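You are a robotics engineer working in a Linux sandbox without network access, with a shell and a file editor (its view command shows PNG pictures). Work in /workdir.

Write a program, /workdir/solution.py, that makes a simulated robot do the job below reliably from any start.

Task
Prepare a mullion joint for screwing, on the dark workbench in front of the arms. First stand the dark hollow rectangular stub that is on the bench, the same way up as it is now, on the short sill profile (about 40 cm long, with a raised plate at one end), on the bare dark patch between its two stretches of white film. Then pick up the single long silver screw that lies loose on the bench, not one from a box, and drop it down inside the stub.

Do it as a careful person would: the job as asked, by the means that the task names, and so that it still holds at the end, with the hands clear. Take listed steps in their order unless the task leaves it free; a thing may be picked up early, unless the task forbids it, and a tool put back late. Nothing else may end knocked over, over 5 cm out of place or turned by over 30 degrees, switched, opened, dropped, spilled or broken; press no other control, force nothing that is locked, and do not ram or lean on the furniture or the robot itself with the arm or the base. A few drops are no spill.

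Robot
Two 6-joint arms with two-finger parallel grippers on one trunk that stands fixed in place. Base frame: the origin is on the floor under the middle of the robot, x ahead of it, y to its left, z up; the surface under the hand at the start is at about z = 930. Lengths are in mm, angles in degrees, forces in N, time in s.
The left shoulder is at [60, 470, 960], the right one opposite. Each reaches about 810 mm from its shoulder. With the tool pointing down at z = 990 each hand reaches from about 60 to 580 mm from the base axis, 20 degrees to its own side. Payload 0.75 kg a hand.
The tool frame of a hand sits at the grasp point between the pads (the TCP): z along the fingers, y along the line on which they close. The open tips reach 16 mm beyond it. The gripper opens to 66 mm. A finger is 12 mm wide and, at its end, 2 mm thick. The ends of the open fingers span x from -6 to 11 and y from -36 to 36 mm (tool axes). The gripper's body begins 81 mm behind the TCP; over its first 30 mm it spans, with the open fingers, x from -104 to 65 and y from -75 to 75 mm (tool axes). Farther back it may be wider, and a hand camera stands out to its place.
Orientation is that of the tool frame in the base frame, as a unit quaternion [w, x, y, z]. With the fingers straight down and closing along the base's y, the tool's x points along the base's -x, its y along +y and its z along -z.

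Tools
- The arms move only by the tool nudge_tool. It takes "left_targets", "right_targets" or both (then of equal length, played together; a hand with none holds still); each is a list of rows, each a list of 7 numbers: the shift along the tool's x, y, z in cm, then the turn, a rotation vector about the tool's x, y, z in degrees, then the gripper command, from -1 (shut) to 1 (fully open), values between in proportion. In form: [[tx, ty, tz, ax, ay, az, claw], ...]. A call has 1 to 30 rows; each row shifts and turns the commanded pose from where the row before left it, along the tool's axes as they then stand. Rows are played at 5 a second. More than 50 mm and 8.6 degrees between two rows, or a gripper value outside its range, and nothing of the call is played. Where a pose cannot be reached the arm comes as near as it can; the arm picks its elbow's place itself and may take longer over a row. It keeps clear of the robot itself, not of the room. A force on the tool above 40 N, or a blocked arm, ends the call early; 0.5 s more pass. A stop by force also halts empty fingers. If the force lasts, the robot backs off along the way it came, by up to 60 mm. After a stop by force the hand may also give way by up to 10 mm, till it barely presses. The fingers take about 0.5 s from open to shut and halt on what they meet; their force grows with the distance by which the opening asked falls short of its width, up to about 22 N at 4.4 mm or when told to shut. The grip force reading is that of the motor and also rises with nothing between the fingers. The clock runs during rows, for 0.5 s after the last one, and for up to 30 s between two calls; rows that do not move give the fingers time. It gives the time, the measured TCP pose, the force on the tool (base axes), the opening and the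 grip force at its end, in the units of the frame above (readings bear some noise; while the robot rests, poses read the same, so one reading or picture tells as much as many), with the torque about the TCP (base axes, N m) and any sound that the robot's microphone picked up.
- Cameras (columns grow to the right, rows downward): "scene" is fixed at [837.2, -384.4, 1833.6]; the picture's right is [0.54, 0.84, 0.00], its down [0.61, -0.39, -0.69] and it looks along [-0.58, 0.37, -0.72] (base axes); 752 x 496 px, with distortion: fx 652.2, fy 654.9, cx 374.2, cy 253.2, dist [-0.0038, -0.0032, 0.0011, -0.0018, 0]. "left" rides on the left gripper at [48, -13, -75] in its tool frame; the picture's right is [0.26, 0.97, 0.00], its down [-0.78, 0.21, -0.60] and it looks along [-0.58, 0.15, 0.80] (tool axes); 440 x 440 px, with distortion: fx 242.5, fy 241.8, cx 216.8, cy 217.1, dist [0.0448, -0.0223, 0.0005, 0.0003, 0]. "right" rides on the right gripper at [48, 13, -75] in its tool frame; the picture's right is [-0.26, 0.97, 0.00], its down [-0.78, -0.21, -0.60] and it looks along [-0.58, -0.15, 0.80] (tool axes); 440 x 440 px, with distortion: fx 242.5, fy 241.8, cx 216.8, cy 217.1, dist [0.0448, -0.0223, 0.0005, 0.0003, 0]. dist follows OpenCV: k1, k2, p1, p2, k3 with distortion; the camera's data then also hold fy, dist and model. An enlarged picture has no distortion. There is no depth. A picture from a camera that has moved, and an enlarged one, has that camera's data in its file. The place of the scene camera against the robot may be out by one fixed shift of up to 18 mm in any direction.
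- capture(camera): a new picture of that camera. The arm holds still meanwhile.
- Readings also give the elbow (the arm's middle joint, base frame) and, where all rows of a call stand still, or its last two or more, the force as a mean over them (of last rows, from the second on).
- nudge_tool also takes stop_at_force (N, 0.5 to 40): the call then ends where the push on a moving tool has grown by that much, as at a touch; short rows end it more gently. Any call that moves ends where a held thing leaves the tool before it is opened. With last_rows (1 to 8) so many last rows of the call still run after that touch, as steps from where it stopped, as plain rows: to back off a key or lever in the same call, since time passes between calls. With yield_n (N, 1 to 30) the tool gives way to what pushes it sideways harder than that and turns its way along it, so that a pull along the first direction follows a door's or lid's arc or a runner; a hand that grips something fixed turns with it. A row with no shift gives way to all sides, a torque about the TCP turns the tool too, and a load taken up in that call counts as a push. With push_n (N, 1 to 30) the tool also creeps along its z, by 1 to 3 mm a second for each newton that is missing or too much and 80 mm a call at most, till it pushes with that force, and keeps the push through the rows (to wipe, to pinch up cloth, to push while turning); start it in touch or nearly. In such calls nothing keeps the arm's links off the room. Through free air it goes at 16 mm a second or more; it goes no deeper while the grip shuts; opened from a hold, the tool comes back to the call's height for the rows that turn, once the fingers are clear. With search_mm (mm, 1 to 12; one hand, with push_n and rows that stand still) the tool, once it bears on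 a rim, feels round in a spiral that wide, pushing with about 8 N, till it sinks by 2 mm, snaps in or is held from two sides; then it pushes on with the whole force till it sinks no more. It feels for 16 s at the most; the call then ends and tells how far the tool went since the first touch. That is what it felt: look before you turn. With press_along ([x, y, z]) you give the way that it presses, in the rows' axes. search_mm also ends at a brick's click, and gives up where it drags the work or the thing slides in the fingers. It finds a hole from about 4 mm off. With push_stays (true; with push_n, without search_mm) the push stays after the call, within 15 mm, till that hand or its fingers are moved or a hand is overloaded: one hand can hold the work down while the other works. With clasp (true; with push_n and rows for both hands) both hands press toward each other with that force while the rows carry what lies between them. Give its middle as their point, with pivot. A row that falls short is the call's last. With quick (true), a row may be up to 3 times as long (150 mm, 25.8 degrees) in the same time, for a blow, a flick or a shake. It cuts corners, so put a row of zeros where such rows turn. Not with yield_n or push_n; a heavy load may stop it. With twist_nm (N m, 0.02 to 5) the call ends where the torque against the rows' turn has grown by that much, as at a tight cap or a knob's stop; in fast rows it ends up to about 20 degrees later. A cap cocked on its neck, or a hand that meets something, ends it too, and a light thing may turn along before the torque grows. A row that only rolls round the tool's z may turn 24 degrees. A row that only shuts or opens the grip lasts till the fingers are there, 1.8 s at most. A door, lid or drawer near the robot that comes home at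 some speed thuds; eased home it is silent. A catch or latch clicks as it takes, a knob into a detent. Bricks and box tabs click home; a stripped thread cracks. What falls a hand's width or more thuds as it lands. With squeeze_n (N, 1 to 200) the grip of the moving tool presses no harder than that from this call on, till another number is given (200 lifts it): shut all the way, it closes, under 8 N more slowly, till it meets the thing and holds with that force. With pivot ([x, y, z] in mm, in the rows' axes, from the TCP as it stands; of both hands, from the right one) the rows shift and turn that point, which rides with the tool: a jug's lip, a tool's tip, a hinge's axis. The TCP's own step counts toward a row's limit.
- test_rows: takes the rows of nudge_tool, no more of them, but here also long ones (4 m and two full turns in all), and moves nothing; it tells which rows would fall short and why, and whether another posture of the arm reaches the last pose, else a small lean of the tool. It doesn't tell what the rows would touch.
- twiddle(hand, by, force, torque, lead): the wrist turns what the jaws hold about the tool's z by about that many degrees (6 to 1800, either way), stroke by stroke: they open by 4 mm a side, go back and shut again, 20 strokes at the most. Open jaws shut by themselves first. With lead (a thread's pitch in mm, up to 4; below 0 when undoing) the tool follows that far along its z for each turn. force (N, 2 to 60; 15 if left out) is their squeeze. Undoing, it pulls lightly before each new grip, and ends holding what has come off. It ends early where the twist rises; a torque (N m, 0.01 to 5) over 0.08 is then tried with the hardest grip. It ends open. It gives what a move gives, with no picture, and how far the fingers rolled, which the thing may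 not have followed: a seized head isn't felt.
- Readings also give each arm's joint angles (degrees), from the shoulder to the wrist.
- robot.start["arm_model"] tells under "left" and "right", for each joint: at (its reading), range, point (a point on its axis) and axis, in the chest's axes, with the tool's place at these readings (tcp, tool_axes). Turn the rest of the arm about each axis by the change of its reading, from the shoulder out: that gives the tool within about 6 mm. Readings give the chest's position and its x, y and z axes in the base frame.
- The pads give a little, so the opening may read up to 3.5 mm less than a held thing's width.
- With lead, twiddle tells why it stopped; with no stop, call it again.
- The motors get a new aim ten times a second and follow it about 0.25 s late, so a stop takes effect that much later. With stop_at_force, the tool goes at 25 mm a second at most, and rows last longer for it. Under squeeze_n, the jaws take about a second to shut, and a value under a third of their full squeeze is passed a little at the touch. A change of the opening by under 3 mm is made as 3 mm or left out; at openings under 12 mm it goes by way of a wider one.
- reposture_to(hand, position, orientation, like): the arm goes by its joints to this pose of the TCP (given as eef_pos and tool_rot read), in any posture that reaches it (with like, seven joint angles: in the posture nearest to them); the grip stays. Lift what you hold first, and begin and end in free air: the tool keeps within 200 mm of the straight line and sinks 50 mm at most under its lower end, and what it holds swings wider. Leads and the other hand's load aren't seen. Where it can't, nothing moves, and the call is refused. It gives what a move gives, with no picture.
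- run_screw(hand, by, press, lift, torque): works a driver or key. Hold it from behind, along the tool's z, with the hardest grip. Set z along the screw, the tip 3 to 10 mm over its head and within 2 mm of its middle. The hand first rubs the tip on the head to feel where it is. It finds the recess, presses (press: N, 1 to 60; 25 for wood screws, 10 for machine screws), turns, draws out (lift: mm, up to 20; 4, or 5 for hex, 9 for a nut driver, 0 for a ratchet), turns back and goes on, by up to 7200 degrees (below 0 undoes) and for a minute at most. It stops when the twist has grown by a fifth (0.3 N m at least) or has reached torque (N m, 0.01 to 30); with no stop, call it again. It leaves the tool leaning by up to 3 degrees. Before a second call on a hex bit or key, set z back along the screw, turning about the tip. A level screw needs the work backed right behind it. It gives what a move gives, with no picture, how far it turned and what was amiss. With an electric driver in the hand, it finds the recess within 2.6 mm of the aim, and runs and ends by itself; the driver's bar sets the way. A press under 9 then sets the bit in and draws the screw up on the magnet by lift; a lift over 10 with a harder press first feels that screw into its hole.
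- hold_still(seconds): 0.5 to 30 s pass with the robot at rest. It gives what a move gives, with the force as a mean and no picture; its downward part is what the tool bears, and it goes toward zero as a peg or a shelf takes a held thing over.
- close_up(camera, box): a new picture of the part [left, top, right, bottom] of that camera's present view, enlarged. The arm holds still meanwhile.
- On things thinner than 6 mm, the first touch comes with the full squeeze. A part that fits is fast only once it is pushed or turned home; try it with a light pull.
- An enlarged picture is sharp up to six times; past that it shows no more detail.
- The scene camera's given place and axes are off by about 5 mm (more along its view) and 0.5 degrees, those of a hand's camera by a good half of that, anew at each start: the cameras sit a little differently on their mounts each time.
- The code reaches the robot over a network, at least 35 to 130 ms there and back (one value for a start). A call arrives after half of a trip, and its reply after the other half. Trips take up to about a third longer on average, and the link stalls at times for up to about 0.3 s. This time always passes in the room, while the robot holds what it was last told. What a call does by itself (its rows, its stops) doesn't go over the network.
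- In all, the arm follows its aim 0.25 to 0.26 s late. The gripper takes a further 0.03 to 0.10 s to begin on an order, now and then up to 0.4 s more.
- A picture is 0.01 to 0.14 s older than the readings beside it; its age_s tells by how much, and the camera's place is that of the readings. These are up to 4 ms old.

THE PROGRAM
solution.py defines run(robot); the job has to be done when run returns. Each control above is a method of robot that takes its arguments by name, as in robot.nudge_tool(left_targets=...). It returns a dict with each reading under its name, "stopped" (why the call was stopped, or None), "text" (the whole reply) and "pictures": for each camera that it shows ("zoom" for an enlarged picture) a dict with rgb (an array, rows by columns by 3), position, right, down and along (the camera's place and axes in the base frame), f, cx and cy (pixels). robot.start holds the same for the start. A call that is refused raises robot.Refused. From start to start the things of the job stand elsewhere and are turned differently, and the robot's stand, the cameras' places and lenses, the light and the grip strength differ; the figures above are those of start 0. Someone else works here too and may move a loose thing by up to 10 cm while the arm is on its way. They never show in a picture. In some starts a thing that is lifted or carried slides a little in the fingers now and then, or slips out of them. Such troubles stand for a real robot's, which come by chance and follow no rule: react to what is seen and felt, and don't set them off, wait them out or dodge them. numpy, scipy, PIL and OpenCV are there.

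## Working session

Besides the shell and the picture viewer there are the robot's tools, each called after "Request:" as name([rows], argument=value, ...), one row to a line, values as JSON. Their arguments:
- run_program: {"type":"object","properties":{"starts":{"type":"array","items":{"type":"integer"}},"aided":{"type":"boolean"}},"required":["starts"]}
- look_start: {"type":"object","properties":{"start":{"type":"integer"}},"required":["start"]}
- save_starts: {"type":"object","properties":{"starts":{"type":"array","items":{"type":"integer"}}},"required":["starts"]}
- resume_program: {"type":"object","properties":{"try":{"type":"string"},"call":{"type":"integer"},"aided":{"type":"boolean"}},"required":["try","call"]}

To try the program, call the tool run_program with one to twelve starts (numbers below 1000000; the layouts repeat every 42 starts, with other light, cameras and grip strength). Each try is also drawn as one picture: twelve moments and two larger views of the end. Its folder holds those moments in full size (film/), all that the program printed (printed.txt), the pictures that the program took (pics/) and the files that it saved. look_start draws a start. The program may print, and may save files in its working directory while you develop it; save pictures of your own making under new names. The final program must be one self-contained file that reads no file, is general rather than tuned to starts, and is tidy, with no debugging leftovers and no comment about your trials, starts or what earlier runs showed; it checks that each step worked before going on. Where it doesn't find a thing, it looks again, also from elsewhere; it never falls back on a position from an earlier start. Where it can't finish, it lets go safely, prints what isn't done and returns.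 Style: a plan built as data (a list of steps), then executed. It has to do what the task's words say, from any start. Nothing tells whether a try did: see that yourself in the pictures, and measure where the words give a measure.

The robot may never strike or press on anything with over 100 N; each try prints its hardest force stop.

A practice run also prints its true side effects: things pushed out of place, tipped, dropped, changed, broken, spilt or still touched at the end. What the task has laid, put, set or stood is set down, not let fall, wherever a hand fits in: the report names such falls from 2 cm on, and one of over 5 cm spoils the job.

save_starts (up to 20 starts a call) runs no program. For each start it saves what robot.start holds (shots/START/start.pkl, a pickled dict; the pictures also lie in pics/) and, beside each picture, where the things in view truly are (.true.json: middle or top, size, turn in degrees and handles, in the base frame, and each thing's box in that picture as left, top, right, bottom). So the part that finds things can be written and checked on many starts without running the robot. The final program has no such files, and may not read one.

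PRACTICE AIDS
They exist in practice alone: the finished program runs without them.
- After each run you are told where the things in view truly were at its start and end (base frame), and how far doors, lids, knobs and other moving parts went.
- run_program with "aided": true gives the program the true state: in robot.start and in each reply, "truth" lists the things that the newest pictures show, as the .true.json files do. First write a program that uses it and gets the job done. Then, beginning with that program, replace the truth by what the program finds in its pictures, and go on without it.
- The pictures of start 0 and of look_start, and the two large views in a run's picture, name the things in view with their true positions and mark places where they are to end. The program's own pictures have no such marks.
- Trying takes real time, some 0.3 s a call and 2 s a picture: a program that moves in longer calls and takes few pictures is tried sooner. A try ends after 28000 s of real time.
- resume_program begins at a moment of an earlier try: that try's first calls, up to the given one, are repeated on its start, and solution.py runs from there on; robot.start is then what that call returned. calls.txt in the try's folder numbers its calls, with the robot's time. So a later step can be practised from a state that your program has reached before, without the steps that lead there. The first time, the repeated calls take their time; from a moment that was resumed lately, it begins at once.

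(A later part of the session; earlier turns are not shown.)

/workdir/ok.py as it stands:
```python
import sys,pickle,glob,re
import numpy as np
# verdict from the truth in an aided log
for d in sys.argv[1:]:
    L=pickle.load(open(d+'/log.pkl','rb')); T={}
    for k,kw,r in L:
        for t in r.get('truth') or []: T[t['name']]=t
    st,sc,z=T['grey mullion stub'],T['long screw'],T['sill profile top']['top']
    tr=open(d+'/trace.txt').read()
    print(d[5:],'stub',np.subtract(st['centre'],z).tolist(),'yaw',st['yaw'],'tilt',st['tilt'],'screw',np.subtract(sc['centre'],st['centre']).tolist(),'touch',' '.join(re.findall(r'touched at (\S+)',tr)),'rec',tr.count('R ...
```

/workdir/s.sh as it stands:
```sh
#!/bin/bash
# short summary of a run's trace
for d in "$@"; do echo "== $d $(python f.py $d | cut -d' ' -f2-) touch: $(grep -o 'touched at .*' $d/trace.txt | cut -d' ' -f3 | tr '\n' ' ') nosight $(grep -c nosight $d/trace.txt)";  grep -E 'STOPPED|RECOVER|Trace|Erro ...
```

Request:
run_program(starts=[171,297,333,332,324,327,309,314,295,300,305,320], aided=true)

```text
start 171: the program ran to its end; ended at 120 s after 66 calls; force stops 0; side effects: none; picture: runs/032_start171/film.png
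truly, at the start (base frame, mm): grey mullion stub middle [406.0, 83.0, 955.0], turned 70.0 degrees; sill profile top top [600.0, 190.0, 975.0], turned 180.0 degrees; long screw middle [490.0, 0.0, 934.0], turned 25.0 degrees; grey mullion stub bore top [405.0, 79.0, 930.0], turned 70.0 degrees; scrap tin middle [610.0, -380.0, 960.0], turned -180.0 degrees; black-topped battery middle [625.0, -523.0, 953.0], turned -95.0 degrees; sill end channel middle [598.0, 304.0, 959.0], slid to 9.0 (shut 0.0, open 20.0); short sill profile middle [600.0, 100.0, 952.0], turned 180.0 degrees; front sill screw middle [600.0, 0.0, 964.0], turned 180.0 degrees; grey air screwdriver direction switch middle [610.0, -240.0, 953.0], slid to 0.0 (shut 0.0, open 12.0)
truly, at the end (base frame, mm): grey mullion stub middle [598.0, 205.0, 1000.0], turned 180.0 degrees; sill profile top top [600.0, 190.0, 975.0], turned 180.0 degrees; long screw middle [593.0, 205.0, 979.0], turned 0.0 degrees; grey mullion stub bore top [602.0, 205.0, 975.0], turned 180.0 degrees; scrap tin middle [610.0, -380.0, 960.0], turned -180.0 degrees; black-topped battery middle [625.0, -523.0, 953.0], turned -95.0 degrees; sill end channel middle [598.0, 304.0, 959.0], slid to 9.0 (shut 0.0, open 20.0); grey air screwdriver direction switch middle [610.0, -240.0, 953.0], slid to 0.0 (shut 0.0, open 12.0); hand screwdriver middle [695.0, 599.0, 945.0], turned -12.0 degrees; second connector screw middle [680.0, 450.0, 959.0], turned to 1800.0 degrees (shut 0.0, open 1800.0); second connector near cheek middle [680.0, 469.0, 947.0], slid to 3.2 (shut 0.0, open 3.0); second connector far cheek middle [680.0, 431.0, 947.0], slid to 3.2 (shut 0.0, open 3.0); mullion connector middle [680.0, 450.0, 945.0], turned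 180.0 degrees
truly, parts that move: sill end channel slides from 0 (shut) to 20 (open) mm: 9 at the start, 9 to 9 on the way, 9 at the end; grey air screwdriver direction switch slides from 0 (shut) to 12 (open) mm: 0 at the start, 0 to 0 on the way, 0 at the end; second connector near cheek slides from 0 (shut) to 3 (open) mm: 3.2 at the start, 3.2 to 3.2 on the way, 3.2 at the end; second connector far cheek slides from 0 (shut) to 3 (open) mm: 3.2 at the start, 3.2 to 3.2 on the way, 3.2 at the end; grey air screwdriver spindle turns from 0 (shut) to 360 (open) degrees: 0 at the start, 0 to 0 on the way, 0 at the end; grey air screwdriver trigger slides from 0 (shut) to 6 (open) mm: -0 at the start, -0 to -0 on the way, -0 at the end; second connector screw turns from 0 (shut) to 1800 (open) degrees: 1800 at the start, 1800 to 1800 on the way, 1800 at the end
Done: find the sill and the stub
Done: have the stub the right way up
Done: stand the stub on the bare patch
Done: find the screw
Done: drop the screw into the stub
Done: see the screw lie inside the stub
Done: take the hands clear

start 297: the program ran to its end; ended at 130 s after 77 calls; force stops 0; side effects: none; picture: runs/032_start297/film.png
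truly, at the start (base frame, mm): grey mullion stub middle [406.0, 83.0, 955.0], turned 70.0 degrees; sill profile top top [600.0, 190.0, 975.0], turned 180.0 degrees; long screw middle [490.0, 0.0, 934.0], turned 25.0 degrees; grey mullion stub bore top [405.0, 79.0, 930.0], turned 70.0 degrees; scrap tin middle [610.0, -380.0, 960.0], turned -180.0 degrees; aluminium scrap middle [610.0, -399.0, 939.0], turned -90.0 degrees; black-topped battery middle [625.0, -523.0, 953.0], turned -95.0 degrees; sill end channel middle [598.0, 304.0, 959.0], slid to 9.0 (shut 0.0, open 20.0); short sill profile middle [600.0, 100.0, 952.0], turned 180.0 degrees; front sill screw middle [600.0, 0.0, 964.0], turned 180.0 degrees; grey air screwdriver direction switch middle [610.0, -240.0, 953.0], slid to 0.0 (shut 0.0, open 12.0)
truly, at the end (base frame, mm): grey mullion stub middle [600.0, 208.0, 1000.0], turned 180.0 degrees; sill profile top top [600.0, 190.0, 975.0], turned 180.0 degrees; long screw middle [594.0, 207.0, 979.0], turned -1.0 degrees; grey mullion stub bore top [604.0, 208.0, 975.0], turned 180.0 degrees; scrap tin middle [610.0, -380.0, 960.0], turned -180.0 degrees; aluminium scrap middle [610.0, -399.0, 939.0], turned -90.0 degrees; black-topped battery middle [625.0, -523.0, 953.0], turned -95.0 degrees; sill end channel middle [598.0, 304.0, 959.0], slid to 9.0 (shut 0.0, open 20.0); grey air screwdriver direction switch middle [610.0, -240.0, 953.0], slid to 0.0 (shut 0.0, open 12.0); hand screwdriver middle [695.0, 599.0, 945.0], turned -12.0 degrees; second connector screw middle [680.0, 450.0, 959.0], turned to 1800.0 degrees (shut 0.0, open 1800.0); second connector far cheek middle [680.0, 431.0, 947.0], slid to 3.2 (shut 0.0, open 3.0); mullion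 connector middle [680.0, 450.0, 945.0], turned 180.0 degrees
truly, parts that move: sill end channel slides from 0 (shut) to 20 (open) mm: 9 at the start, 9 to 9 on the way, 9 at the end; grey air screwdriver direction switch slides from 0 (shut) to 12 (open) mm: 0 at the start, 0 to 0 on the way, 0 at the end; second connector near cheek slides from 0 (shut) to 3 (open) mm: 3.2 at the start, 3.2 to 3.2 on the way, 3.2 at the end; second connector far cheek slides from 0 (shut) to 3 (open) mm: 3.2 at the start, 3.2 to 3.2 on the way, 3.2 at the end; grey air screwdriver spindle turns from 0 (shut) to 360 (open) degrees: 0 at the start, 0 to 0 on the way, 0 at the end; grey air screwdriver trigger slides from 0 (shut) to 6 (open) mm: -0 at the start, -0 to -0 on the way, -0 at the end; second connector screw turns from 0 (shut) to 1800 (open) degrees: 1800 at the start, 1800 to 1800 on the way, 1800 at the end
Done: find the sill and the stub
Done: have the stub the right way up
Done: stand the stub on the bare patch
Done: find the screw
Done: drop the screw into the stub
Done: see the screw lie inside the stub
Done: take the hands clear

start 333: the program ran to its end; ended at 287 s after 166 calls; force stops 0; side effects: none; picture: runs/032_start333/film.png
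truly, at the start (base frame, mm): grey mullion stub middle [437.0, 105.0, 955.0], turned 136.0 degrees; sill profile top top [650.0, 40.0, 975.0], turned 180.0 degrees; long screw middle [548.0, -171.0, 934.0], turned 112.0 degrees; grey mullion stub bore top [440.0, 102.0, 930.0], turned 136.0 degrees; front sill screw middle [650.0, -150.0, 964.0], turned 180.0 degrees; short sill profile middle [650.0, -50.0, 952.0], turned 180.0 degrees; rear sill screw middle [650.0, -210.0, 964.0], turned 180.0 degrees; sill end channel middle [648.0, 153.0, 959.0], slid to 9.0 (shut 0.0, open 20.0)
truly, at the end (base frame, mm): grey mullion stub middle [648.0, 58.0, 1000.0], turned 164.0 degrees; sill profile top top [650.0, 40.0, 975.0], turned 180.0 degrees; long screw middle [654.0, 56.0, 979.0], turned 155.0 degrees; grey mullion stub bore top [652.0, 57.0, 975.0], turned 164.0 degrees; scrap tin middle [660.0, -530.0, 960.0], turned 180.0 degrees; grey air screwdriver direction switch middle [660.0, -390.0, 953.0], slid to 0.0 (shut 0.0, open 12.0)
truly, parts that move: sill end channel slides from 0 (shut) to 20 (open) mm: 9 at the start, 9 to 9 on the way, 9 at the end; grey air screwdriver direction switch slides from 0 (shut) to 12 (open) mm: 0 at the start, 0 to 0 on the way, 0 at the end; second connector far cheek slides from 0 (shut) to 3 (open) mm: 3.2 at the start, 3.2 to 3.2 on the way, 3.2 at the end; second connector screw turns from 0 (shut) to 1800 (open) degrees: 1800 at the start, 1800 to 1800 on the way, 1800 at the end; second connector near cheek slides from 0 (shut) to 3 (open) mm: 3.2 at the start, 3.2 to 3.2 on the way, 3.2 at the end; grey air screwdriver spindle turns from 0 (shut) to 360 (open) degrees: 0 at the start, 0 to 0 on the way,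 0 at the end; grey air screwdriver trigger slides from 0 (shut) to 6 (open) mm: -0 at the start, -0 to -0 on the way, -0 at the end; spray bottle trigger turns from 0 (shut) to 20 (open) degrees: -0 at the start, -0 to -0 on the way, -0 at the end
Done: find the sill and the stub
Done: have the stub the right way up
Done: stand the stub on the bare patch
Done: find the screw
Done: drop the screw into the stub
Done: see the screw lie inside the stub
Done: take the hands clear

start 332: the program ran to its end; ended at 215 s after 130 calls; force stops 0; side effects: none; picture: runs/032_start332/film.png
truly, at the start (base frame, mm): grey mullion stub middle [349.0, 84.0, 955.0], turned 84.0 degrees; sill profile top top [600.0, 90.0, 975.0], turned 180.0 degrees; long screw middle [457.0, -122.0, 934.0], turned 76.0 degrees; grey mullion stub bore top [349.0, 80.0, 930.0], turned 84.0 degrees; sill end channel middle [598.0, 204.0, 959.0], slid to 9.0 (shut 0.0, open 20.0); scrap tin middle [610.0, -480.0, 960.0], turned -180.0 degrees; aluminium scrap middle [610.0, -480.0, 939.0], turned -90.0 degrees; aluminium scrap middle [610.0, -461.0, 939.0], turned -90.0 degrees; aluminium scrap middle [610.0, -499.0, 939.0], turned -90.0 degrees; grey air screwdriver direction switch middle [610.0, -340.0, 953.0], slid to 0.0 (shut 0.0, open 12.0); short sill profile middle [600.0, 0.0, 952.0], turned 180.0 degrees; black-topped battery middle [625.0, -623.0, 953.0], turned -95.0 degrees; grey air screwdriver middle [723.0, -309.0, 947.0], turned 90.0 degrees
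truly, at the end (base frame, mm): grey mullion stub middle [604.0, 103.0, 1000.0], turned 174.0 degrees; sill profile top top [600.0, 90.0, 975.0], turned 180.0 degrees; long screw middle [615.0, 105.0, 979.0], turned 180.0 degrees; grey mullion stub bore top [608.0, 103.0, 975.0], turned 174.0 degrees; scrap tin middle [610.0, -480.0, 960.0], turned -180.0 degrees; aluminium scrap middle [610.0, -461.0, 939.0], turned -90.0 degrees; aluminium scrap middle [610.0, -480.0, 939.0], turned -90.0 degrees; aluminium scrap middle [610.0, -499.0, 939.0], turned -90.0 degrees; grey air screwdriver direction switch middle [610.0, -340.0, 953.0], slid to 0.0 (shut 0.0, open 12.0); black-topped battery middle [625.0, -623.0, 953.0], turned -95.0 degrees; sill end channel middle [598.0, 204.0, 959.0], slid to 9.0 (shut 0.0, open 20.0)
truly, parts that move: sill end channel slides from 0 (shut) to 20 (open) mm: 9 at the start, 9 to 9 on the way, 9 at the end; grey air screwdriver direction switch slides from 0 (shut) to 12 (open) mm: 0 at the start, 0 to 0 on the way, 0 at the end; second connector screw turns from 0 (shut) to 1800 (open) degrees: 1800 at the start, 1800 to 1800 on the way, 1800 at the end; second connector near cheek slides from 0 (shut) to 3 (open) mm: 3.2 at the start, 3.2 to 3.2 on the way, 3.2 at the end; second connector far cheek slides from 0 (shut) to 3 (open) mm: 3.2 at the start, 3.2 to 3.2 on the way, 3.2 at the end; grey air screwdriver spindle turns from 0 (shut) to 360 (open) degrees: 0 at the start, 0 to 0 on the way, 0 at the end; grey air screwdriver trigger slides from 0 (shut) to 6 (open) mm: -0 at the start, -0 to -0 on the way, -0 at the end
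Done: find the sill and the stub
Done: have the stub the right way up
Done: stand the stub on the bare patch
Done: find the screw
Done: drop the screw into the stub
Done: see the screw lie inside the stub
Done: take the hands clear

start 324: the program ran to its end; ended at 325 s after 161 calls; force stops 0; side effects: none; picture: runs/032_start324/film.png
truly, at the start (base frame, mm): grey mullion stub middle [354.0, 105.0, 955.0], turned -132.0 degrees; sill profile top top [550.0, 40.0, 975.0], turned 180.0 degrees; long screw middle [461.0, -128.0, 934.0], turned -90.0 degrees; grey mullion stub bore top [357.0, 108.0, 930.0], turned -132.0 degrees; front sill screw middle [550.0, -150.0, 964.0], turned 180.0 degrees; sill end channel middle [548.0, 153.0, 959.0], slid to 9.0 (shut 0.0, open 20.0); short sill profile middle [550.0, -50.0, 952.0], turned 180.0 degrees; rear sill screw middle [550.0, -210.0, 964.0], turned 180.0 degrees; grey air screwdriver spindle middle [585.0, -269.0, 951.0], turned to 0.0 degrees (shut 0.0, open 360.0)
truly, at the end (base frame, mm): grey mullion stub middle [553.0, 55.0, 1000.0], turned -6.0 degrees; sill profile top top [550.0, 40.0, 975.0], turned 180.0 degrees; grey mullion stub bore top [549.0, 55.0, 975.0], turned -6.0 degrees; scrap tin middle [560.0, -530.0, 960.0], turned 180.0 degrees; grey air screwdriver direction switch middle [560.0, -390.0, 953.0], slid to 0.0 (shut 0.0, open 12.0); aluminium scrap middle [560.0, -530.0, 939.0], turned -90.0 degrees; aluminium scrap middle [560.0, -549.0, 939.0], turned -90.0 degrees; hand screwdriver middle [645.0, 449.0, 945.0], turned -12.0 degrees; grey air screwdriver middle [673.0, -359.0, 947.0], turned 90.0 degrees; black-topped battery middle [574.0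, -674.0, 953.0], turned -95.0 degrees; grey air screwdriver trigger middle [624.0, -357.0, 950.0], slid to -0.0 (shut 0.0, open 6.0); second connector near cheek middle [630.0, 318.0, 947.0], slid to 3.2 (shut 0.0, open 3.0); second connector screw middle [630.0, 300.0, 959.0], turned to 1800.0 degrees (shut 0.0, open 1800.0); mullion connector middle [630.0, 300.0, 945.0], turned 180.0 degrees; second connector far cheek middle [630.0, 281.0, 947.0], slid to 3.2 (shut 0.0, open 3.0)
truly, parts that move: sill end channel slides from 0 (shut) to 20 (open) mm: 9 at the start, 9 to 9 on the way, 9 at the end; grey air screwdriver spindle turns from 0 (shut) to 360 (open) degrees: 0 at the start, 0 to 0 on the way, 0 at the end; second connector near cheek slides from 0 (shut) to 3 (open) mm: 3.2 at the start, 3.2 to 3.2 on the way, 3.2 at the end; second connector screw turns from 0 (shut) to 1800 (open) degrees: 1800 at the start, 1800 to 1800 on the way, 1800 at the end; second connector far cheek slides from 0 (shut) to 3 (open) mm: 3.2 at the start, 3.2 to 3.2 on the way, 3.2 at the end; grey air screwdriver trigger slides from 0 (shut) to 6 (open) mm: -0 at the start, -0 to -0 on the way, -0 at the end; grey air screwdriver direction switch slides from 0 (shut) to 12 (open) mm: 0 at the start, 0 to 0 on the way, 0 at the end; spray bottle trigger turns from 0 (shut) to 20 (open) degrees: -0 at the start, -0 to -0 on the way, -0 at the end
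Trying to stand the stub on the bare patch: stopped in row 4 (left hand): the held thing left the tool; the commanded pose is now the measured one
Done: find the sill and the stub
Done: have the stub the right way up
Done: stand the stub on the bare patch
Done: find the screw
Done: drop the screw into the stub
Done: see the screw lie inside the stub
Done: take the hands clear

start 327: the program ran to its end; ended at 269 s after 144 calls; force stops 0; side effects: none; picture: runs/032_start327/film.png
truly, at the start (base frame, mm): grey mullion stub middle [487.0, 107.0, 955.0], turned 94.0 degrees; sill profile top top [650.0, 40.0, 975.0], turned 180.0 degrees; long screw middle [548.0, -149.0, 934.0], turned 148.0 degrees; grey mullion stub bore top [487.0, 103.0, 930.0], turned 94.0 degrees; sill end channel middle [648.0, 153.0, 959.0], slid to 9.0 (shut 0.0, open 20.0); front sill screw middle [650.0, -150.0, 964.0], turned 180.0 degrees; rear sill screw middle [650.0, -210.0, 964.0], turned 180.0 degrees
truly, at the end (base frame, mm): grey mullion stub middle [652.0, 54.0, 1000.0], turned 165.0 degrees; sill profile top top [650.0, 40.0, 975.0], turned 180.0 degrees; long screw middle [644.0, 57.0, 979.0], turned -15.0 degrees; grey mullion stub bore top [656.0, 53.0, 975.0], turned 165.0 degrees; scrap tin middle [660.0, -530.0, 960.0], turned 180.0 degrees; grey air screwdriver direction switch middle [660.0, -390.0, 953.0], slid to 0.0 (shut 0.0, open 12.0)
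truly, parts that move: sill end channel slides from 0 (shut) to 20 (open) mm: 9 at the start, 9 to 9 on the way, 9 at the end; second connector far cheek slides from 0 (shut) to 3 (open) mm: 3.2 at the start, 3.2 to 3.2 on the way, 3.2 at the end; second connector screw turns from 0 (shut) to 1800 (open) degrees: 1800 at the start, 1800 to 1800 on the way, 1800 at the end; second connector near cheek slides from 0 (shut) to 3 (open) mm: 3.2 at the start, 3.2 to 3.2 on the way, 3.2 at the end; grey air screwdriver direction switch slides from 0 (shut) to 12 (open) mm: 0 at the start, 0 to 0 on the way, 0 at the end; grey air screwdriver spindle turns from 0 (shut) to 360 (open) degrees: 0 at the start, 0 to 0 on the way, 0 at the end; grey air screwdriver trigger slides from 0 (shut) to 6 (open) mm: -0 at the start, -0 to -0 on the way, -0 at the end; spray bottle trigger turns from 0 (shut) to 20 (open) degrees: -0 at the start, -0 to -0 on the way, -0 at the end
Done: find the sill and the stub
Done: have the stub the right way up
Done: stand the stub on the bare patch
Done: find the screw
Done: drop the screw into the stub
Done: see the screw lie inside the stub
Done: take the hands clear

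start 309: the program ran to its end; ended at 125 s after 74 calls; force stops 0; side effects: none; picture: runs/032_start309/film.png
truly, at the start (base frame, mm): grey mullion stub middle [474.0, 124.0, 955.0], turned 163.0 degrees; sill profile top top [650.0, 140.0, 975.0], turned 180.0 degrees; long screw middle [509.0, -62.0, 934.0], turned 88.0 degrees; grey mullion stub bore top [478.0, 123.0, 930.0], turned 163.0 degrees; scrap tin middle [660.0, -430.0, 960.0], turned -180.0 degrees; aluminium scrap middle [660.0, -449.0, 939.0], turned -90.0 degrees; black-topped battery middle [675.0, -573.0, 953.0], turned -95.0 degrees
truly, at the end (base frame, mm): grey mullion stub middle [653.0, 152.0, 1000.0], turned 174.0 degrees; sill profile top top [650.0, 140.0, 975.0], turned 180.0 degrees; long screw middle [656.0, 153.0, 979.0], turned 174.0 degrees; grey mullion stub bore top [657.0, 151.0, 975.0], turned 174.0 degrees; scrap tin middle [660.0, -430.0, 960.0], turned -180.0 degrees; aluminium scrap middle [660.0, -449.0, 939.0], turned -90.0 degrees; black-topped battery middle [675.0, -573.0, 953.0], turned -95.0 degrees
truly, parts that move: sill end channel slides from 0 (shut) to 20 (open) mm: 9 at the start, 9 to 9 on the way, 9 at the end; second connector far cheek slides from 0 (shut) to 3 (open) mm: 3.2 at the start, 3.2 to 3.2 on the way, 3.2 at the end; second connector near cheek slides from 0 (shut) to 3 (open) mm: 3.2 at the start, 3.2 to 3.2 on the way, 3.2 at the end; grey air screwdriver spindle turns from 0 (shut) to 360 (open) degrees: 0 at the start, 0 to 0 on the way, 0 at the end; grey air screwdriver direction switch slides from 0 (shut) to 12 (open) mm: 0 at the start, 0 to 0 on the way, 0 at the end; grey air screwdriver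 trigger slides from 0 (shut) to 6 (open) mm: -0 at the start, -0 to -0 on the way, -0 at the end; second connector screw turns from 0 (shut) to 1800 (open) degrees: 1800 at the start, 1800 to 1800 on the way, 1800 at the end
Done: find the sill and the stub
Done: have the stub the right way up
Done: stand the stub on the bare patch
Done: find the screw
Done: drop the screw into the stub
Done: see the screw lie inside the stub
Done: take the hands clear

start 314: the program ran to its end; ended at 139 s after 75 calls; force stops 0; side effects: none; picture: runs/032_start314/film.png
truly, at the start (base frame, mm): grey mullion stub middle [421.0, 157.0, 955.0], turned -111.0 degrees; sill profile top top [600.0, 90.0, 975.0], turned 180.0 degrees; long screw middle [486.0, -105.0, 934.0], turned -80.0 degrees; grey mullion stub bore top [422.0, 161.0, 930.0], turned -111.0 degrees; sill end channel middle [598.0, 204.0, 959.0], slid to 9.0 (shut 0.0, open 20.0); scrap tin middle [610.0, -480.0, 960.0], turned -180.0 degrees; aluminium scrap middle [610.0, -461.0, 939.0], turned -90.0 degrees; aluminium scrap middle [610.0, -480.0, 939.0], turned -90.0 degrees; aluminium scrap middle [610.0, -499.0, 939.0], turned -90.0 degrees; grey air screwdriver direction switch middle [610.0, -340.0, 953.0], slid to 0.0 (shut 0.0, open 12.0); black-topped battery middle [625.0, -623.0, 953.0], turned -95.0 degrees; short sill profile middle [600.0, 0.0, 952.0], turned 180.0 degrees; grey air screwdriver middle [723.0, -309.0, 947.0], turned 90.0 degrees
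truly, at the end (base frame, mm): grey mullion stub middle [600.0, 110.0, 1000.0], turned -7.0 degrees; sill profile top top [600.0, 90.0, 975.0], turned 180.0 degrees; long screw middle [596.0, 111.0, 979.0], turned -7.0 degrees; grey mullion stub bore top [596.0, 111.0, 975.0], turned -7.0 degrees; scrap tin middle [610.0, -480.0, 960.0], turned -180.0 degrees; aluminium scrap middle [610.0, -461.0, 939.0], turned -90.0 degrees; aluminium scrap middle [610.0, -480.0, 939.0], turned -90.0 degrees; aluminium scrap middle [610.0, -499.0, 939.0], turned -90.0 degrees; grey air screwdriver direction switch middle [610.0, -340.0, 953.0], slid to 0.0 (shut 0.0, open 12.0); hand screwdriver middle [695.0, 499.0, 945.0], turned -12.0 degrees; black-topped battery middle [625.0, -623.0, 953.0], turned -95.0 degrees; grey air screwdriver middle [723.0, -309.0, 947.0], turned 90.0 degrees; second connector screw middle [680.0, 350.0, 959.0], turned to 1800.0 degrees (shut 0.0, open 1800.0); second connector near cheek middle [680.0, 369.0, 947.0], slid to 3.2 (shut 0.0, open 3.0); sill end channel middle [598.0, 204.0, 959.0], slid to 9.0 (shut 0.0, open 20.0)
truly, parts that move: sill end channel slides from 0 (shut) to 20 (open) mm: 9 at the start, 9 to 9 on the way, 9 at the end; grey air screwdriver direction switch slides from 0 (shut) to 12 (open) mm: 0 at the start, 0 to 0 on the way, 0 at the end; second connector far cheek slides from 0 (shut) to 3 (open) mm: 3.2 at the start, 3.2 to 3.2 on the way, 3.2 at the end; second connector screw turns from 0 (shut) to 1800 (open) degrees: 1800 at the start, 1800 to 1800 on the way, 1800 at the end; second connector near cheek slides from 0 (shut) to 3 (open) mm: 3.2 at the start, 3.2 to 3.2 on the way, 3.2 at the end; grey air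 screwdriver spindle turns from 0 (shut) to 360 (open) degrees: 0 at the start, 0 to 0 on the way, 0 at the end; grey air screwdriver trigger slides from 0 (shut) to 6 (open) mm: -0 at the start, -0 to -0 on the way, -0 at the end
Done: find the sill and the stub
Done: have the stub the right way up
Done: stand the stub on the bare patch
Done: find the screw
Done: drop the screw into the stub
Done: see the screw lie inside the stub
Done: take the hands clear

start 295: the program ran to its end; ended at 101 s after 70 calls; force stops 0; side effects: none; picture: runs/032_start295/film.png
truly, at the start (base frame, mm): grey mullion stub middle [392.0, 305.0, 955.0], turned 10.0 degrees; sill profile top top [550.0, 240.0, 975.0], turned 180.0 degrees; long screw middle [414.0, 65.0, 934.0], turned 79.0 degrees; sill end channel middle [548.0, 354.0, 959.0], slid to 9.0 (shut 0.0, open 20.0); black-topped battery middle [575.0, -473.0, 953.0], turned -95.0 degrees; scrap tin middle [560.0, -330.0, 960.0], turned -180.0 degrees; aluminium scrap middle [560.0, -349.0, 939.0], turned -90.0 degrees; aluminium scrap middle [560.0, -330.0, 939.0], turned -90.0 degrees; second connector screw middle [630.0, 500.0, 959.0], turned to 1800.0 degrees (shut 0.0, open 1800.0); second connector far cheek middle [630.0, 481.0, 947.0], slid to 3.2 (shut 0.0, open 3.0); mullion connector middle [630.0, 500.0, 945.0], turned 180.0 degrees; second connector near cheek middle [630.0, 519.0, 947.0], slid to 3.2 (shut 0.0, open 3.0); short sill profile middle [550.0, 150.0, 952.0], turned 180.0 degrees; battery charger plug middle [690.0, -637.0, 1060.0], turned -180.0 degrees; grey air screwdriver direction switch middle [560.0, -190.0, 953.0], slid to 0.0 (shut 0.0, open 12.0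); hand screwdriver middle [645.0, 649.0, 945.0], turned -12.0 degrees
truly, at the end (base frame, mm): grey mullion stub middle [549.0, 255.0, 1000.0], turned 0.0 degrees; sill profile top top [550.0, 240.0, 975.0], turned 180.0 degrees; long screw middle [551.0, 256.0, 979.0], turned -179.0 degrees; grey mullion stub bore top [545.0, 255.0, 975.0], turned 0.0 degrees; sill end channel middle [548.0, 354.0, 959.0], slid to 9.0 (shut 0.0, open 20.0); black-topped battery middle [575.0, -473.0, 953.0], turned -95.0 degrees; scrap tin middle [560.0, -330.0, 960.0], turned -180.0 degrees; aluminium scrap middle [560.0, -349.0, 939.0], turned -90.0 degrees; aluminium scrap middle [560.0, -330.0, 939.0], turned -90.0 degrees; second connector screw middle [630.0, 500.0, 959.0], turned to 1800.0 degrees (shut 0.0, open 1800.0); second connector far cheek middle [630.0, 481.0, 947.0], slid to 3.2 (shut 0.0, open 3.0); second connector near cheek middle [630.0, 519.0, 947.0], slid to 3.2 (shut 0.0, open 3.0); mullion connector middle [630.0, 500.0, 945.0], turned 180.0 degrees; hand screwdriver middle [645.0, 649.0, 945.0], turned -12.0 degrees; battery charger plug middle [690.0, -637.0, 1060.0], turned -180.0 degrees; grey air screwdriver direction switch middle [560.0, -190.0, 953.0], slid to 0.0 (shut 0.0, open 12.0)
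truly, parts that move: sill end channel slides from 0 (shut) to 20 (open) mm: 9 at the start, 9 to 9 on the way, 9 at the end; second connector screw turns from 0 (shut) to 1800 (open) degrees: 1800 at the start, 1800 to 1800 on the way, 1800 at the end; second connector far cheek slides from 0 (shut) to 3 (open) mm: 3.2 at the start, 3.2 to 3.2 on the way, 3.2 at the end; second connector near cheek slides from 0 (shut) to 3 (open) mm: 3.2 at the start, 3.2 to 3.2 on the way, 3.2 at the end; grey air screwdriver direction switch slides from 0 (shut) to 12 (open) mm: 0 at the start, 0 to 0 on the way, 0 at the end; grey air screwdriver spindle turns from 0 (shut) to 360 (open) degrees: 0 at the start, 0 to 0 on the way, 0 at the end; grey air screwdriver trigger slides from 0 (shut) to 6 (open) mm: -0 at the start, -0 to -0 on the way, -0 at the end; spray bottle trigger turns from 0 (shut) to 20 (open) degrees: -0 at the start, -0 to -0 on the way, -0 at the end
Done: find the sill and the stub
Done: have the stub the right way up
Done: stand the stub on the bare patch
Done: find the screw
Done: drop the screw into the stub
Done: see the screw lie inside the stub
Done: take the hands clear

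start 300: the program ran to its end; ended at 132 s after 80 calls; force stops 0; side effects: none; picture: runs/032_start300/film.png
truly, at the start (base frame, mm): grey mullion stub middle [409.0, 99.0, 955.0], turned -29.0 degrees; sill profile top top [550.0, 190.0, 975.0], turned 180.0 degrees; long screw middle [413.0, -20.0, 934.0], turned 82.0 degrees; grey mullion stub bore top [406.0, 101.0, 930.0], turned -29.0 degrees; scrap tin middle [560.0, -380.0, 960.0], turned -180.0 degrees; black-topped battery middle [575.0, -523.0, 953.0], turned -95.0 degrees; aluminium scrap middle [560.0, -399.0, 939.0], turned -90.0 degrees; aluminium scrap middle [560.0, -380.0, 939.0], turned -90.0 degrees; aluminium scrap middle [560.0, -361.0, 939.0], turned -90.0 degrees; sill end channel middle [548.0, 304.0, 959.0], slid to 9.0 (shut 0.0, open 20.0); short sill profile middle [550.0, 100.0, 952.0], turned 180.0 degrees; grey air screwdriver direction switch middle [560.0, -240.0, 953.0], slid to 0.0 (shut 0.0, open 12.0); front sill screw middle [550.0, 0.0, 964.0], turned 180.0 degrees; rear sill screw middle [550.0, -60.0, 964.0], turned 180.0 degrees
truly, at the end (base frame, mm): grey mullion stub middle [555.0, 205.0, 1000.0], turned 0.0 degrees; sill profile top top [550.0, 190.0, 975.0], turned 180.0 degrees; long screw middle [559.0, 205.0, 979.0], turned 180.0 degrees; grey mullion stub bore top [551.0, 205.0, 975.0], turned 0.0 degrees; scrap tin middle [560.0, -380.0, 960.0], turned -180.0 degrees; black-topped battery middle [575.0, -523.0, 953.0], turned -95.0 degrees; aluminium scrap middle [560.0, -399.0, 939.0], turned -90.0 degrees; aluminium scrap middle [560.0, -380.0, 939.0], turned -90.0 degrees; aluminium scrap middle [560.0, -361.0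, 939.0], turned -90.0 degrees; sill end channel middle [548.0, 304.0, 959.0], slid to 9.0 (shut 0.0, open 20.0); second connector screw middle [630.0, 450.0, 959.0], turned to 1800.0 degrees (shut 0.0, open 1800.0); hand screwdriver middle [645.0, 599.0, 945.0], turned -12.0 degrees; second connector near cheek middle [630.0, 469.0, 947.0], slid to 3.2 (shut 0.0, open 3.0); second connector far cheek middle [630.0, 431.0, 947.0], slid to 3.2 (shut 0.0, open 3.0); grey air screwdriver direction switch middle [560.0, -240.0, 953.0], slid to 0.0 (shut 0.0, open 12.0); mullion connector middle [630.0, 450.0, 945.0], turned 180.0 degrees
truly, parts that move: sill end channel slides from 0 (shut) to 20 (open) mm: 9 at the start, 9 to 9 on the way, 9 at the end; grey air screwdriver direction switch slides from 0 (shut) to 12 (open) mm: 0 at the start, 0 to 0 on the way, 0 at the end; second connector screw turns from 0 (shut) to 1800 (open) degrees: 1800 at the start, 1800 to 1800 on the way, 1800 at the end; second connector near cheek slides from 0 (shut) to 3 (open) mm: 3.2 at the start, 3.2 to 3.2 on the way, 3.2 at the end; second connector far cheek slides from 0 (shut) to 3 (open) mm: 3.2 at the start, 3.2 to 3.2 on the way, 3.2 at the end; grey air screwdriver spindle turns from 0 (shut) to 360 (open) degrees: 0 at the start, 0 to 0 on the way, 0 at the end; grey air screwdriver trigger slides from 0 (shut) to 6 (open) mm: -0 at the start, -0 to -0 on the way, -0 at the end
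Trying to stand the stub on the bare patch: stopped in row 8 (left hand): the held thing left the tool; the commanded pose is now the measured one
Done: find the sill and the stub
Done: have the stub the right way up
Done: stand the stub on the bare patch
Done: find the screw
Done: drop the screw into the stub
Done: see the screw lie inside the stub
Done: take the hands clear

start 305: the program ran to its end; ended at 192 s after 92 calls; force stops 0; side effects: none; picture: runs/032_start305/film.png
truly, at the start (base frame, mm): grey mullion stub middle [384.0, 69.0, 955.0], turned -171.0 degrees; sill profile top top [600.0, -10.0, 975.0], turned 180.0 degrees; long screw middle [503.0, -210.0, 934.0], turned 84.0 degrees; grey mullion stub bore top [388.0, 70.0, 930.0], turned -171.0 degrees; short sill profile middle [600.0, -100.0, 952.0], turned 180.0 degrees; front sill screw middle [600.0, -200.0, 964.0], turned 180.0 degrees; sill end channel middle [598.0, 103.0, 959.0], slid to 9.0 (shut 0.0, open 20.0); rear sill screw middle [600.0, -260.0, 964.0], turned 180.0 degrees
truly, at the end (base frame, mm): grey mullion stub middle [600.0, 4.0, 1000.0], turned 164.0 degrees; sill profile top top [600.0, -10.0, 975.0], turned 180.0 degrees; long screw middle [626.0, 4.0, 978.0], turned -39.0 degrees; grey mullion stub bore top [604.0, 3.0, 975.0], turned 164.0 degrees; grey air screwdriver direction switch middle [610.0, -440.0, 953.0], slid to 0.0 (shut 0.0, open 12.0); scrap tin middle [610.0, -580.0, 960.0], turned 180.0 degrees; rear sill screw middle [600.0, -260.0, 964.0], turned 180.0 degrees; grey air screwdriver middle [723.0, -409.0, 947.0], turned 90.0 degrees; grey air screwdriver spindle middle [635.0, -319.0, 951.0], turned to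 0.0 degrees (shut 0.0, open 360.0); grey air screwdriver trigger middle [674.0, -407.0, 950.0], slid to -0.0 (shut 0.0, open 6.0); front sill screw middle [600.0, -200.0, 964.0], turned 180.0 degrees
truly, parts that move: sill end channel slides from 0 (shut) to 20 (open) mm: 9 at the start, 9 to 9 on the way, 9 at the end; grey air screwdriver direction switch slides from 0 (shut) to 12 (open) mm: 0 at the start, 0 to 0 on the way, 0 at the end; grey air screwdriver spindle turns from 0 (shut) to 360 (open) degrees: 0 at the start, 0 to 0 on the way, 0 at the end; grey air screwdriver trigger slides from 0 (shut) to 6 (open) mm: -0 at the start, -0 to -0 on the way, -0 at the end; second connector screw turns from 0 (shut) to 1800 (open) degrees: 1800 at the start, 1800 to 1800 on the way, 1800 at the end; second connector far cheek slides from 0 (shut) to 3 (open) mm: 3.2 at the start, 3.2 to 3.2 on the way, 3.2 at the end; second connector near cheek slides from 0 (shut) to 3 (open) mm: 3.2 at the start, 3.2 to 3.2 on the way, 3.2 at the end; spray bottle trigger turns from 0 (shut) to 20 (open) degrees: -0 at the start, -0 to -0 on the way, -0 at the end
Done: find the sill and the stub
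Done: have the stub the right way up
Done: stand the stub on the bare patch
Done: find the screw
Done: drop the screw into the stub
Done: see the screw lie inside the stub
Done: take the hands clear

start 320: the program ran to its end; ended at 107 s after 63 calls; force stops 0; side effects: none; picture: runs/032_start320/film.png
truly, at the start (base frame, mm): grey mullion stub middle [422.0, 218.0, 955.0], turned 140.0 degrees; sill profile top top [600.0, 240.0, 975.0], turned 180.0 degrees; long screw middle [462.0, 31.0, 934.0], turned 127.0 degrees; grey mullion stub bore top [425.0, 215.0, 930.0], turned 140.0 degrees; sill end channel middle [598.0, 354.0, 959.0], slid to 9.0 (shut 0.0, open 20.0); black-topped battery middle [625.0, -473.0, 953.0], turned -95.0 degrees; scrap tin middle [610.0, -330.0, 960.0], turned -180.0 degrees; aluminium scrap middle [610.0, -349.0, 939.0], turned -90.0 degrees; short sill profile middle [600.0, 150.0, 952.0], turned 180.0 degrees; aluminium scrap middle [610.0, -330.0, 939.0], turned -90.0 degrees; aluminium scrap middle [610.0, -311.0, 939.0], turned -90.0 degrees; front sill screw middle [600.0, 50.0, 964.0], turned 180.0 degrees
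truly, at the end (base frame, mm): grey mullion stub middle [600.0, 257.0, 1000.0], turned -179.0 degrees; sill profile top top [600.0, 240.0, 975.0], turned 180.0 degrees; long screw middle [603.0, 261.0, 978.0], turned -172.0 degrees; grey mullion stub bore top [604.0, 257.0, 975.0], turned -179.0 degrees; black-topped battery middle [625.0, -473.0, 953.0], turned -95.0 degrees; sill end channel middle [598.0, 354.0, 959.0], slid to 9.0 (shut 0.0, open 20.0); scrap tin middle [610.0, -330.0, 960.0], turned -180.0 degrees; aluminium scrap middle [610.0, -349.0, 939.0], turned -90.0 degrees; aluminium scrap middle [610.0, -330.0, 939.0], turned -90.0 degrees; aluminium scrap middle [610.0, -311.0, 939.0], turned -90.0 degrees; second connector screw middle [680.0, 500.0, 959.0], turned to 1800.0 degrees (shut 0.0, open 1800.0); second connector far cheek middle [680.0, 481.0, 947.0], slid to 3.2 (shut 0.0, open 3.0); second connector near cheek middle [680.0, 519.0, 947.0], slid to 3.2 (shut 0.0, open 3.0); mullion connector middle [680.0, 500.0, 945.0], turned 180.0 degrees
truly, parts that move: sill end channel slides from 0 (shut) to 20 (open) mm: 9 at the start, 9 to 9 on the way, 9 at the end; second connector screw turns from 0 (shut) to 1800 (open) degrees: 1800 at the start, 1800 to 1800 on the way, 1800 at the end; second connector far cheek slides from 0 (shut) to 3 (open) mm: 3.2 at the start, 3.2 to 3.2 on the way, 3.2 at the end; second connector near cheek slides from 0 (shut) to 3 (open) mm: 3.2 at the start, 3.2 to 3.2 on the way, 3.2 at the end; grey air screwdriver spindle turns from 0 (shut) to 360 (open) degrees: 0 at the start, 0 to 0 on the way, 0 at the end; grey air screwdriver direction switch slides from 0 (shut) to 12 (open) mm: 0 at the start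, 0 to 0 on the way, 0 at the end; grey air screwdriver trigger slides from 0 (shut) to 6 (open) mm: -0 at the start, -0 to -0 on the way, -0 at the end
Done: find the sill and the stub
Done: have the stub the right way up
Done: stand the stub on the bare patch
Done: find the screw
Done: drop the screw into the stub
Done: see the screw lie inside the stub
Done: take the hands clear
```

```bash
cd /workdir && python ok.py runs/032_start* && ./s.sh runs/032_start* && cat src/a_base.py
```

```text
032_start171 stub [-2.0, 15.0, 25.0] yaw 180.0 tilt 0 screw [-5.0, 0.0, -21.0] touch -0.1 4.0 rec 0 t 119.8
032_start295 stub [-1.0, 15.0, 25.0] yaw 0.0 tilt 0 screw [2.0, 1.0, -21.0] touch -0.4 -0.8 rec 0 t 101.2
032_start297 stub [0.0, 18.0, 25.0] yaw 180.0 tilt 0 screw [-6.0, -1.0, -21.0] touch -0.7 4.7 rec 0 t 130.0
032_start300 stub [5.0, 15.0, 25.0] yaw 0.0 tilt 0 screw [4.0, 0.0, -21.0] touch -0.6 0.7 rec 1 t 131.6
032_start305 stub [0.0, 14.0, 25.0] yaw 164.0 tilt 0 screw [26.0, 0.0, -22.0] touch 6.0 0.4 rec 0 t 191.8
032_start309 stub [3.0, 12.0, 25.0] yaw 174.0 tilt 0 screw [3.0, 1.0, -21.0] touch -0.0 1.0 rec 0 t 125.4
032_start314 stub [0.0, 20.0, 25.0] yaw -7.0 tilt 0 screw [-4.0, 1.0, -21.0] touch 24.3 2.0 rec 0 t 139.2
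032_start320 stub [0.0, 17.0, 25.0] yaw -179.0 tilt 0 screw [3.0, 4.0, -22.0] touch 20.1 1.7 rec 0 t 107.2
032_start324 stub [3.0, 15.0, 25.0] yaw -6.0 tilt 0 screw [19.0, -7.0, -21.0] touch 6.0 -0.5 rec 1 t 324.8
032_start327 stub [2.0, 14.0, 25.0] yaw 165.0 tilt 0 screw [-8.0, 3.0, -21.0] touch 0.8 -0.0 -0.2 1.3 rec 0 t 268.7
032_start332 stub [4.0, 13.0, 25.0] yaw 174.0 tilt 0 screw [11.0, 2.0, -21.0] touch 0.2 -0.5 0.5 0.2 rec 0 t 214.5
032_start333 stub [-2.0, 18.0, 25.0] yaw 164.0 tilt 0 screw [6.0, -2.0, -21.0] touch 0.0 13.3 -0.2 0.3 0.4 rec 0 t 286.5
== runs/032_start171 max F [(31, 23), (30, 25), (30, 24), (29, 28)] oor [] touch: -0.1 4.0  nosight 0
== runs/032_start295 max F [(30, 69), (29, 39), (28, 63), (27, 66)] oor [] touch: -0.4 -0.8  nosight 1
== runs/032_start297 max F [(28, 66), (28, 29), (27, 74), (27, 67)] oor [] touch: -0.7 4.7  nosight 0
== runs/032_start300 max F [(27, 12), (25, 69), (24, 70), (24, 8)] oor [] touch: -0.6 0.7  nosight 0
 22  37.7 STOPPED stopped in row 8 (left hand): the held thing left the tool; the commanded pose is now the me
 22  37.7 RECOVER
== runs/032_start305 max F [(29, 58), (29, 52), (29, 29), (27, 62)] oor [] touch: 6.0 0.4  nosight 0
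== runs/032_start309 max F [(23, 8), (21, 12), (18, 36), (16, 17)] oor [] touch: -0.0 1.0  nosight 0
== runs/032_start314 max F [(26, 54), (22, 52), (21, 55), (21, 40)] oor [] touch: 24.3 2.0  nosight 0
== runs/032_start320 max F [(30, 23), (30, 22), (29, 41), (28, 36)] oor [] touch: 20.1 1.7  nosight 1
== runs/032_start324 max F [(32, 156), (27, 73), (27, 14), (26, 66)] oor [] touch: 6.0 -0.5  nosight 2
 29  64.1 STOPPED stopped in row 4 (left hand): the held thing left the tool; the commanded pose is now the me
 29  64.1 RECOVER
== runs/032_start327 max F [(29, 31), (25, 80), (24, 142), (24, 57)] oor [] touch: 0.8 -0.0 -0.2 1.3  nosight 4
== runs/032_start332 max F [(28, 100), (27, 90), (27, 22), (26, 102)] oor [] touch: 0.2 -0.5 0.5 0.2  nosight 1
== runs/032_start333 max F [(32, 122), (31, 89), (30, 88), (27, 81)] oor [] touch: 0.0 13.3 -0.2 0.3 0.4  nosight 1
"""Stands the mullion stub on the sill's bare patch and drops the long screw into it.

Lengths are in mm and angles in degrees. A pose is a 4 x 4 matrix in the base frame.
"""
from collections import Counter, namedtuple
from contextlib import suppress
from copy import copy
from itertools import product

import cv2
import numpy as np
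from numpy.linalg import inv as inverse, norm as length
from scipy.spatial.transform import Rotation

# ---------------------------------------------------------------- geometry


def pose(position=(0, 0, 0), rotation=np.eye(3)):
    matrix = np.eye(4)
    matrix[:3, :3], matrix[:3, 3] = rotation, position
    return matrix


def turn(vector):
    """Rotation matrix of a rotation vector."""
    return cv2.Rodrigues(np.radians(np.asarray(vector, float)))[0]


def motion(numbers):
    """Pose of a shift followed by a rotation vector."""
    return pose(numbers[:3], turn(numbers[3:]))


def gap(start, end):
    """The motion from one pose to another, in the axes of the first."""
    step = inverse(start) @ end
    return np.r_[step[:3, 3], np.degrees(Rotation.from_matrix(step[:3, :3]).as_rotvec())]


def flat_pose(x, y, z, yaw):
    return pose((x, y, z), turn((0, 0, yaw)))


def raised(matrix, height):
    return pose((0, 0, height)) @ matrix


def yaw_of(matrix):
    return np.degrees(np.arctan2(matrix[1, 0], matrix[0, 0]))


def wrap(angle, period=360):
    return (angle + period / 2) % period - period / 2


def apply(matrix, points):
    """Points moved by a pose, or by each of a stack of poses."""
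    return np.asarray(points, float) @ np.swapaxes(matrix[..., :3, :3], -1, -2) + matrix[..., None, :3, 3]


def box_points(low, high, spacing=1000):
    """Points on the faces of a box; only its corners unless a spacing is given."""
    ticks = [np.linspace(a, b, 1 + int(np.ceil((b - a) / spacing))) for a, b in zip(low, high)]
    points = np.array(list(product(*ticks)))
    return points[((points == low) | (points == high)).any(axis=1)]


def box_distance(points, low, high):
    """Distance of points from a box, below zero inside it."""
    beyond = np.maximum(np.subtract(low, points), np.subtract(points, high))
    return length(np.maximum(beyond, 0), axis=-1) + np.minimum(beyond.max(axis=-1), 0)


def slope_of(function, numbers):
    """The Jacobian of a function, with one column for each number."""
    value = function(numbers)
    return np.array([function(numbers + 0.01 * unit) - value for unit in np.eye(len(numbers))]).T / 0.01
```

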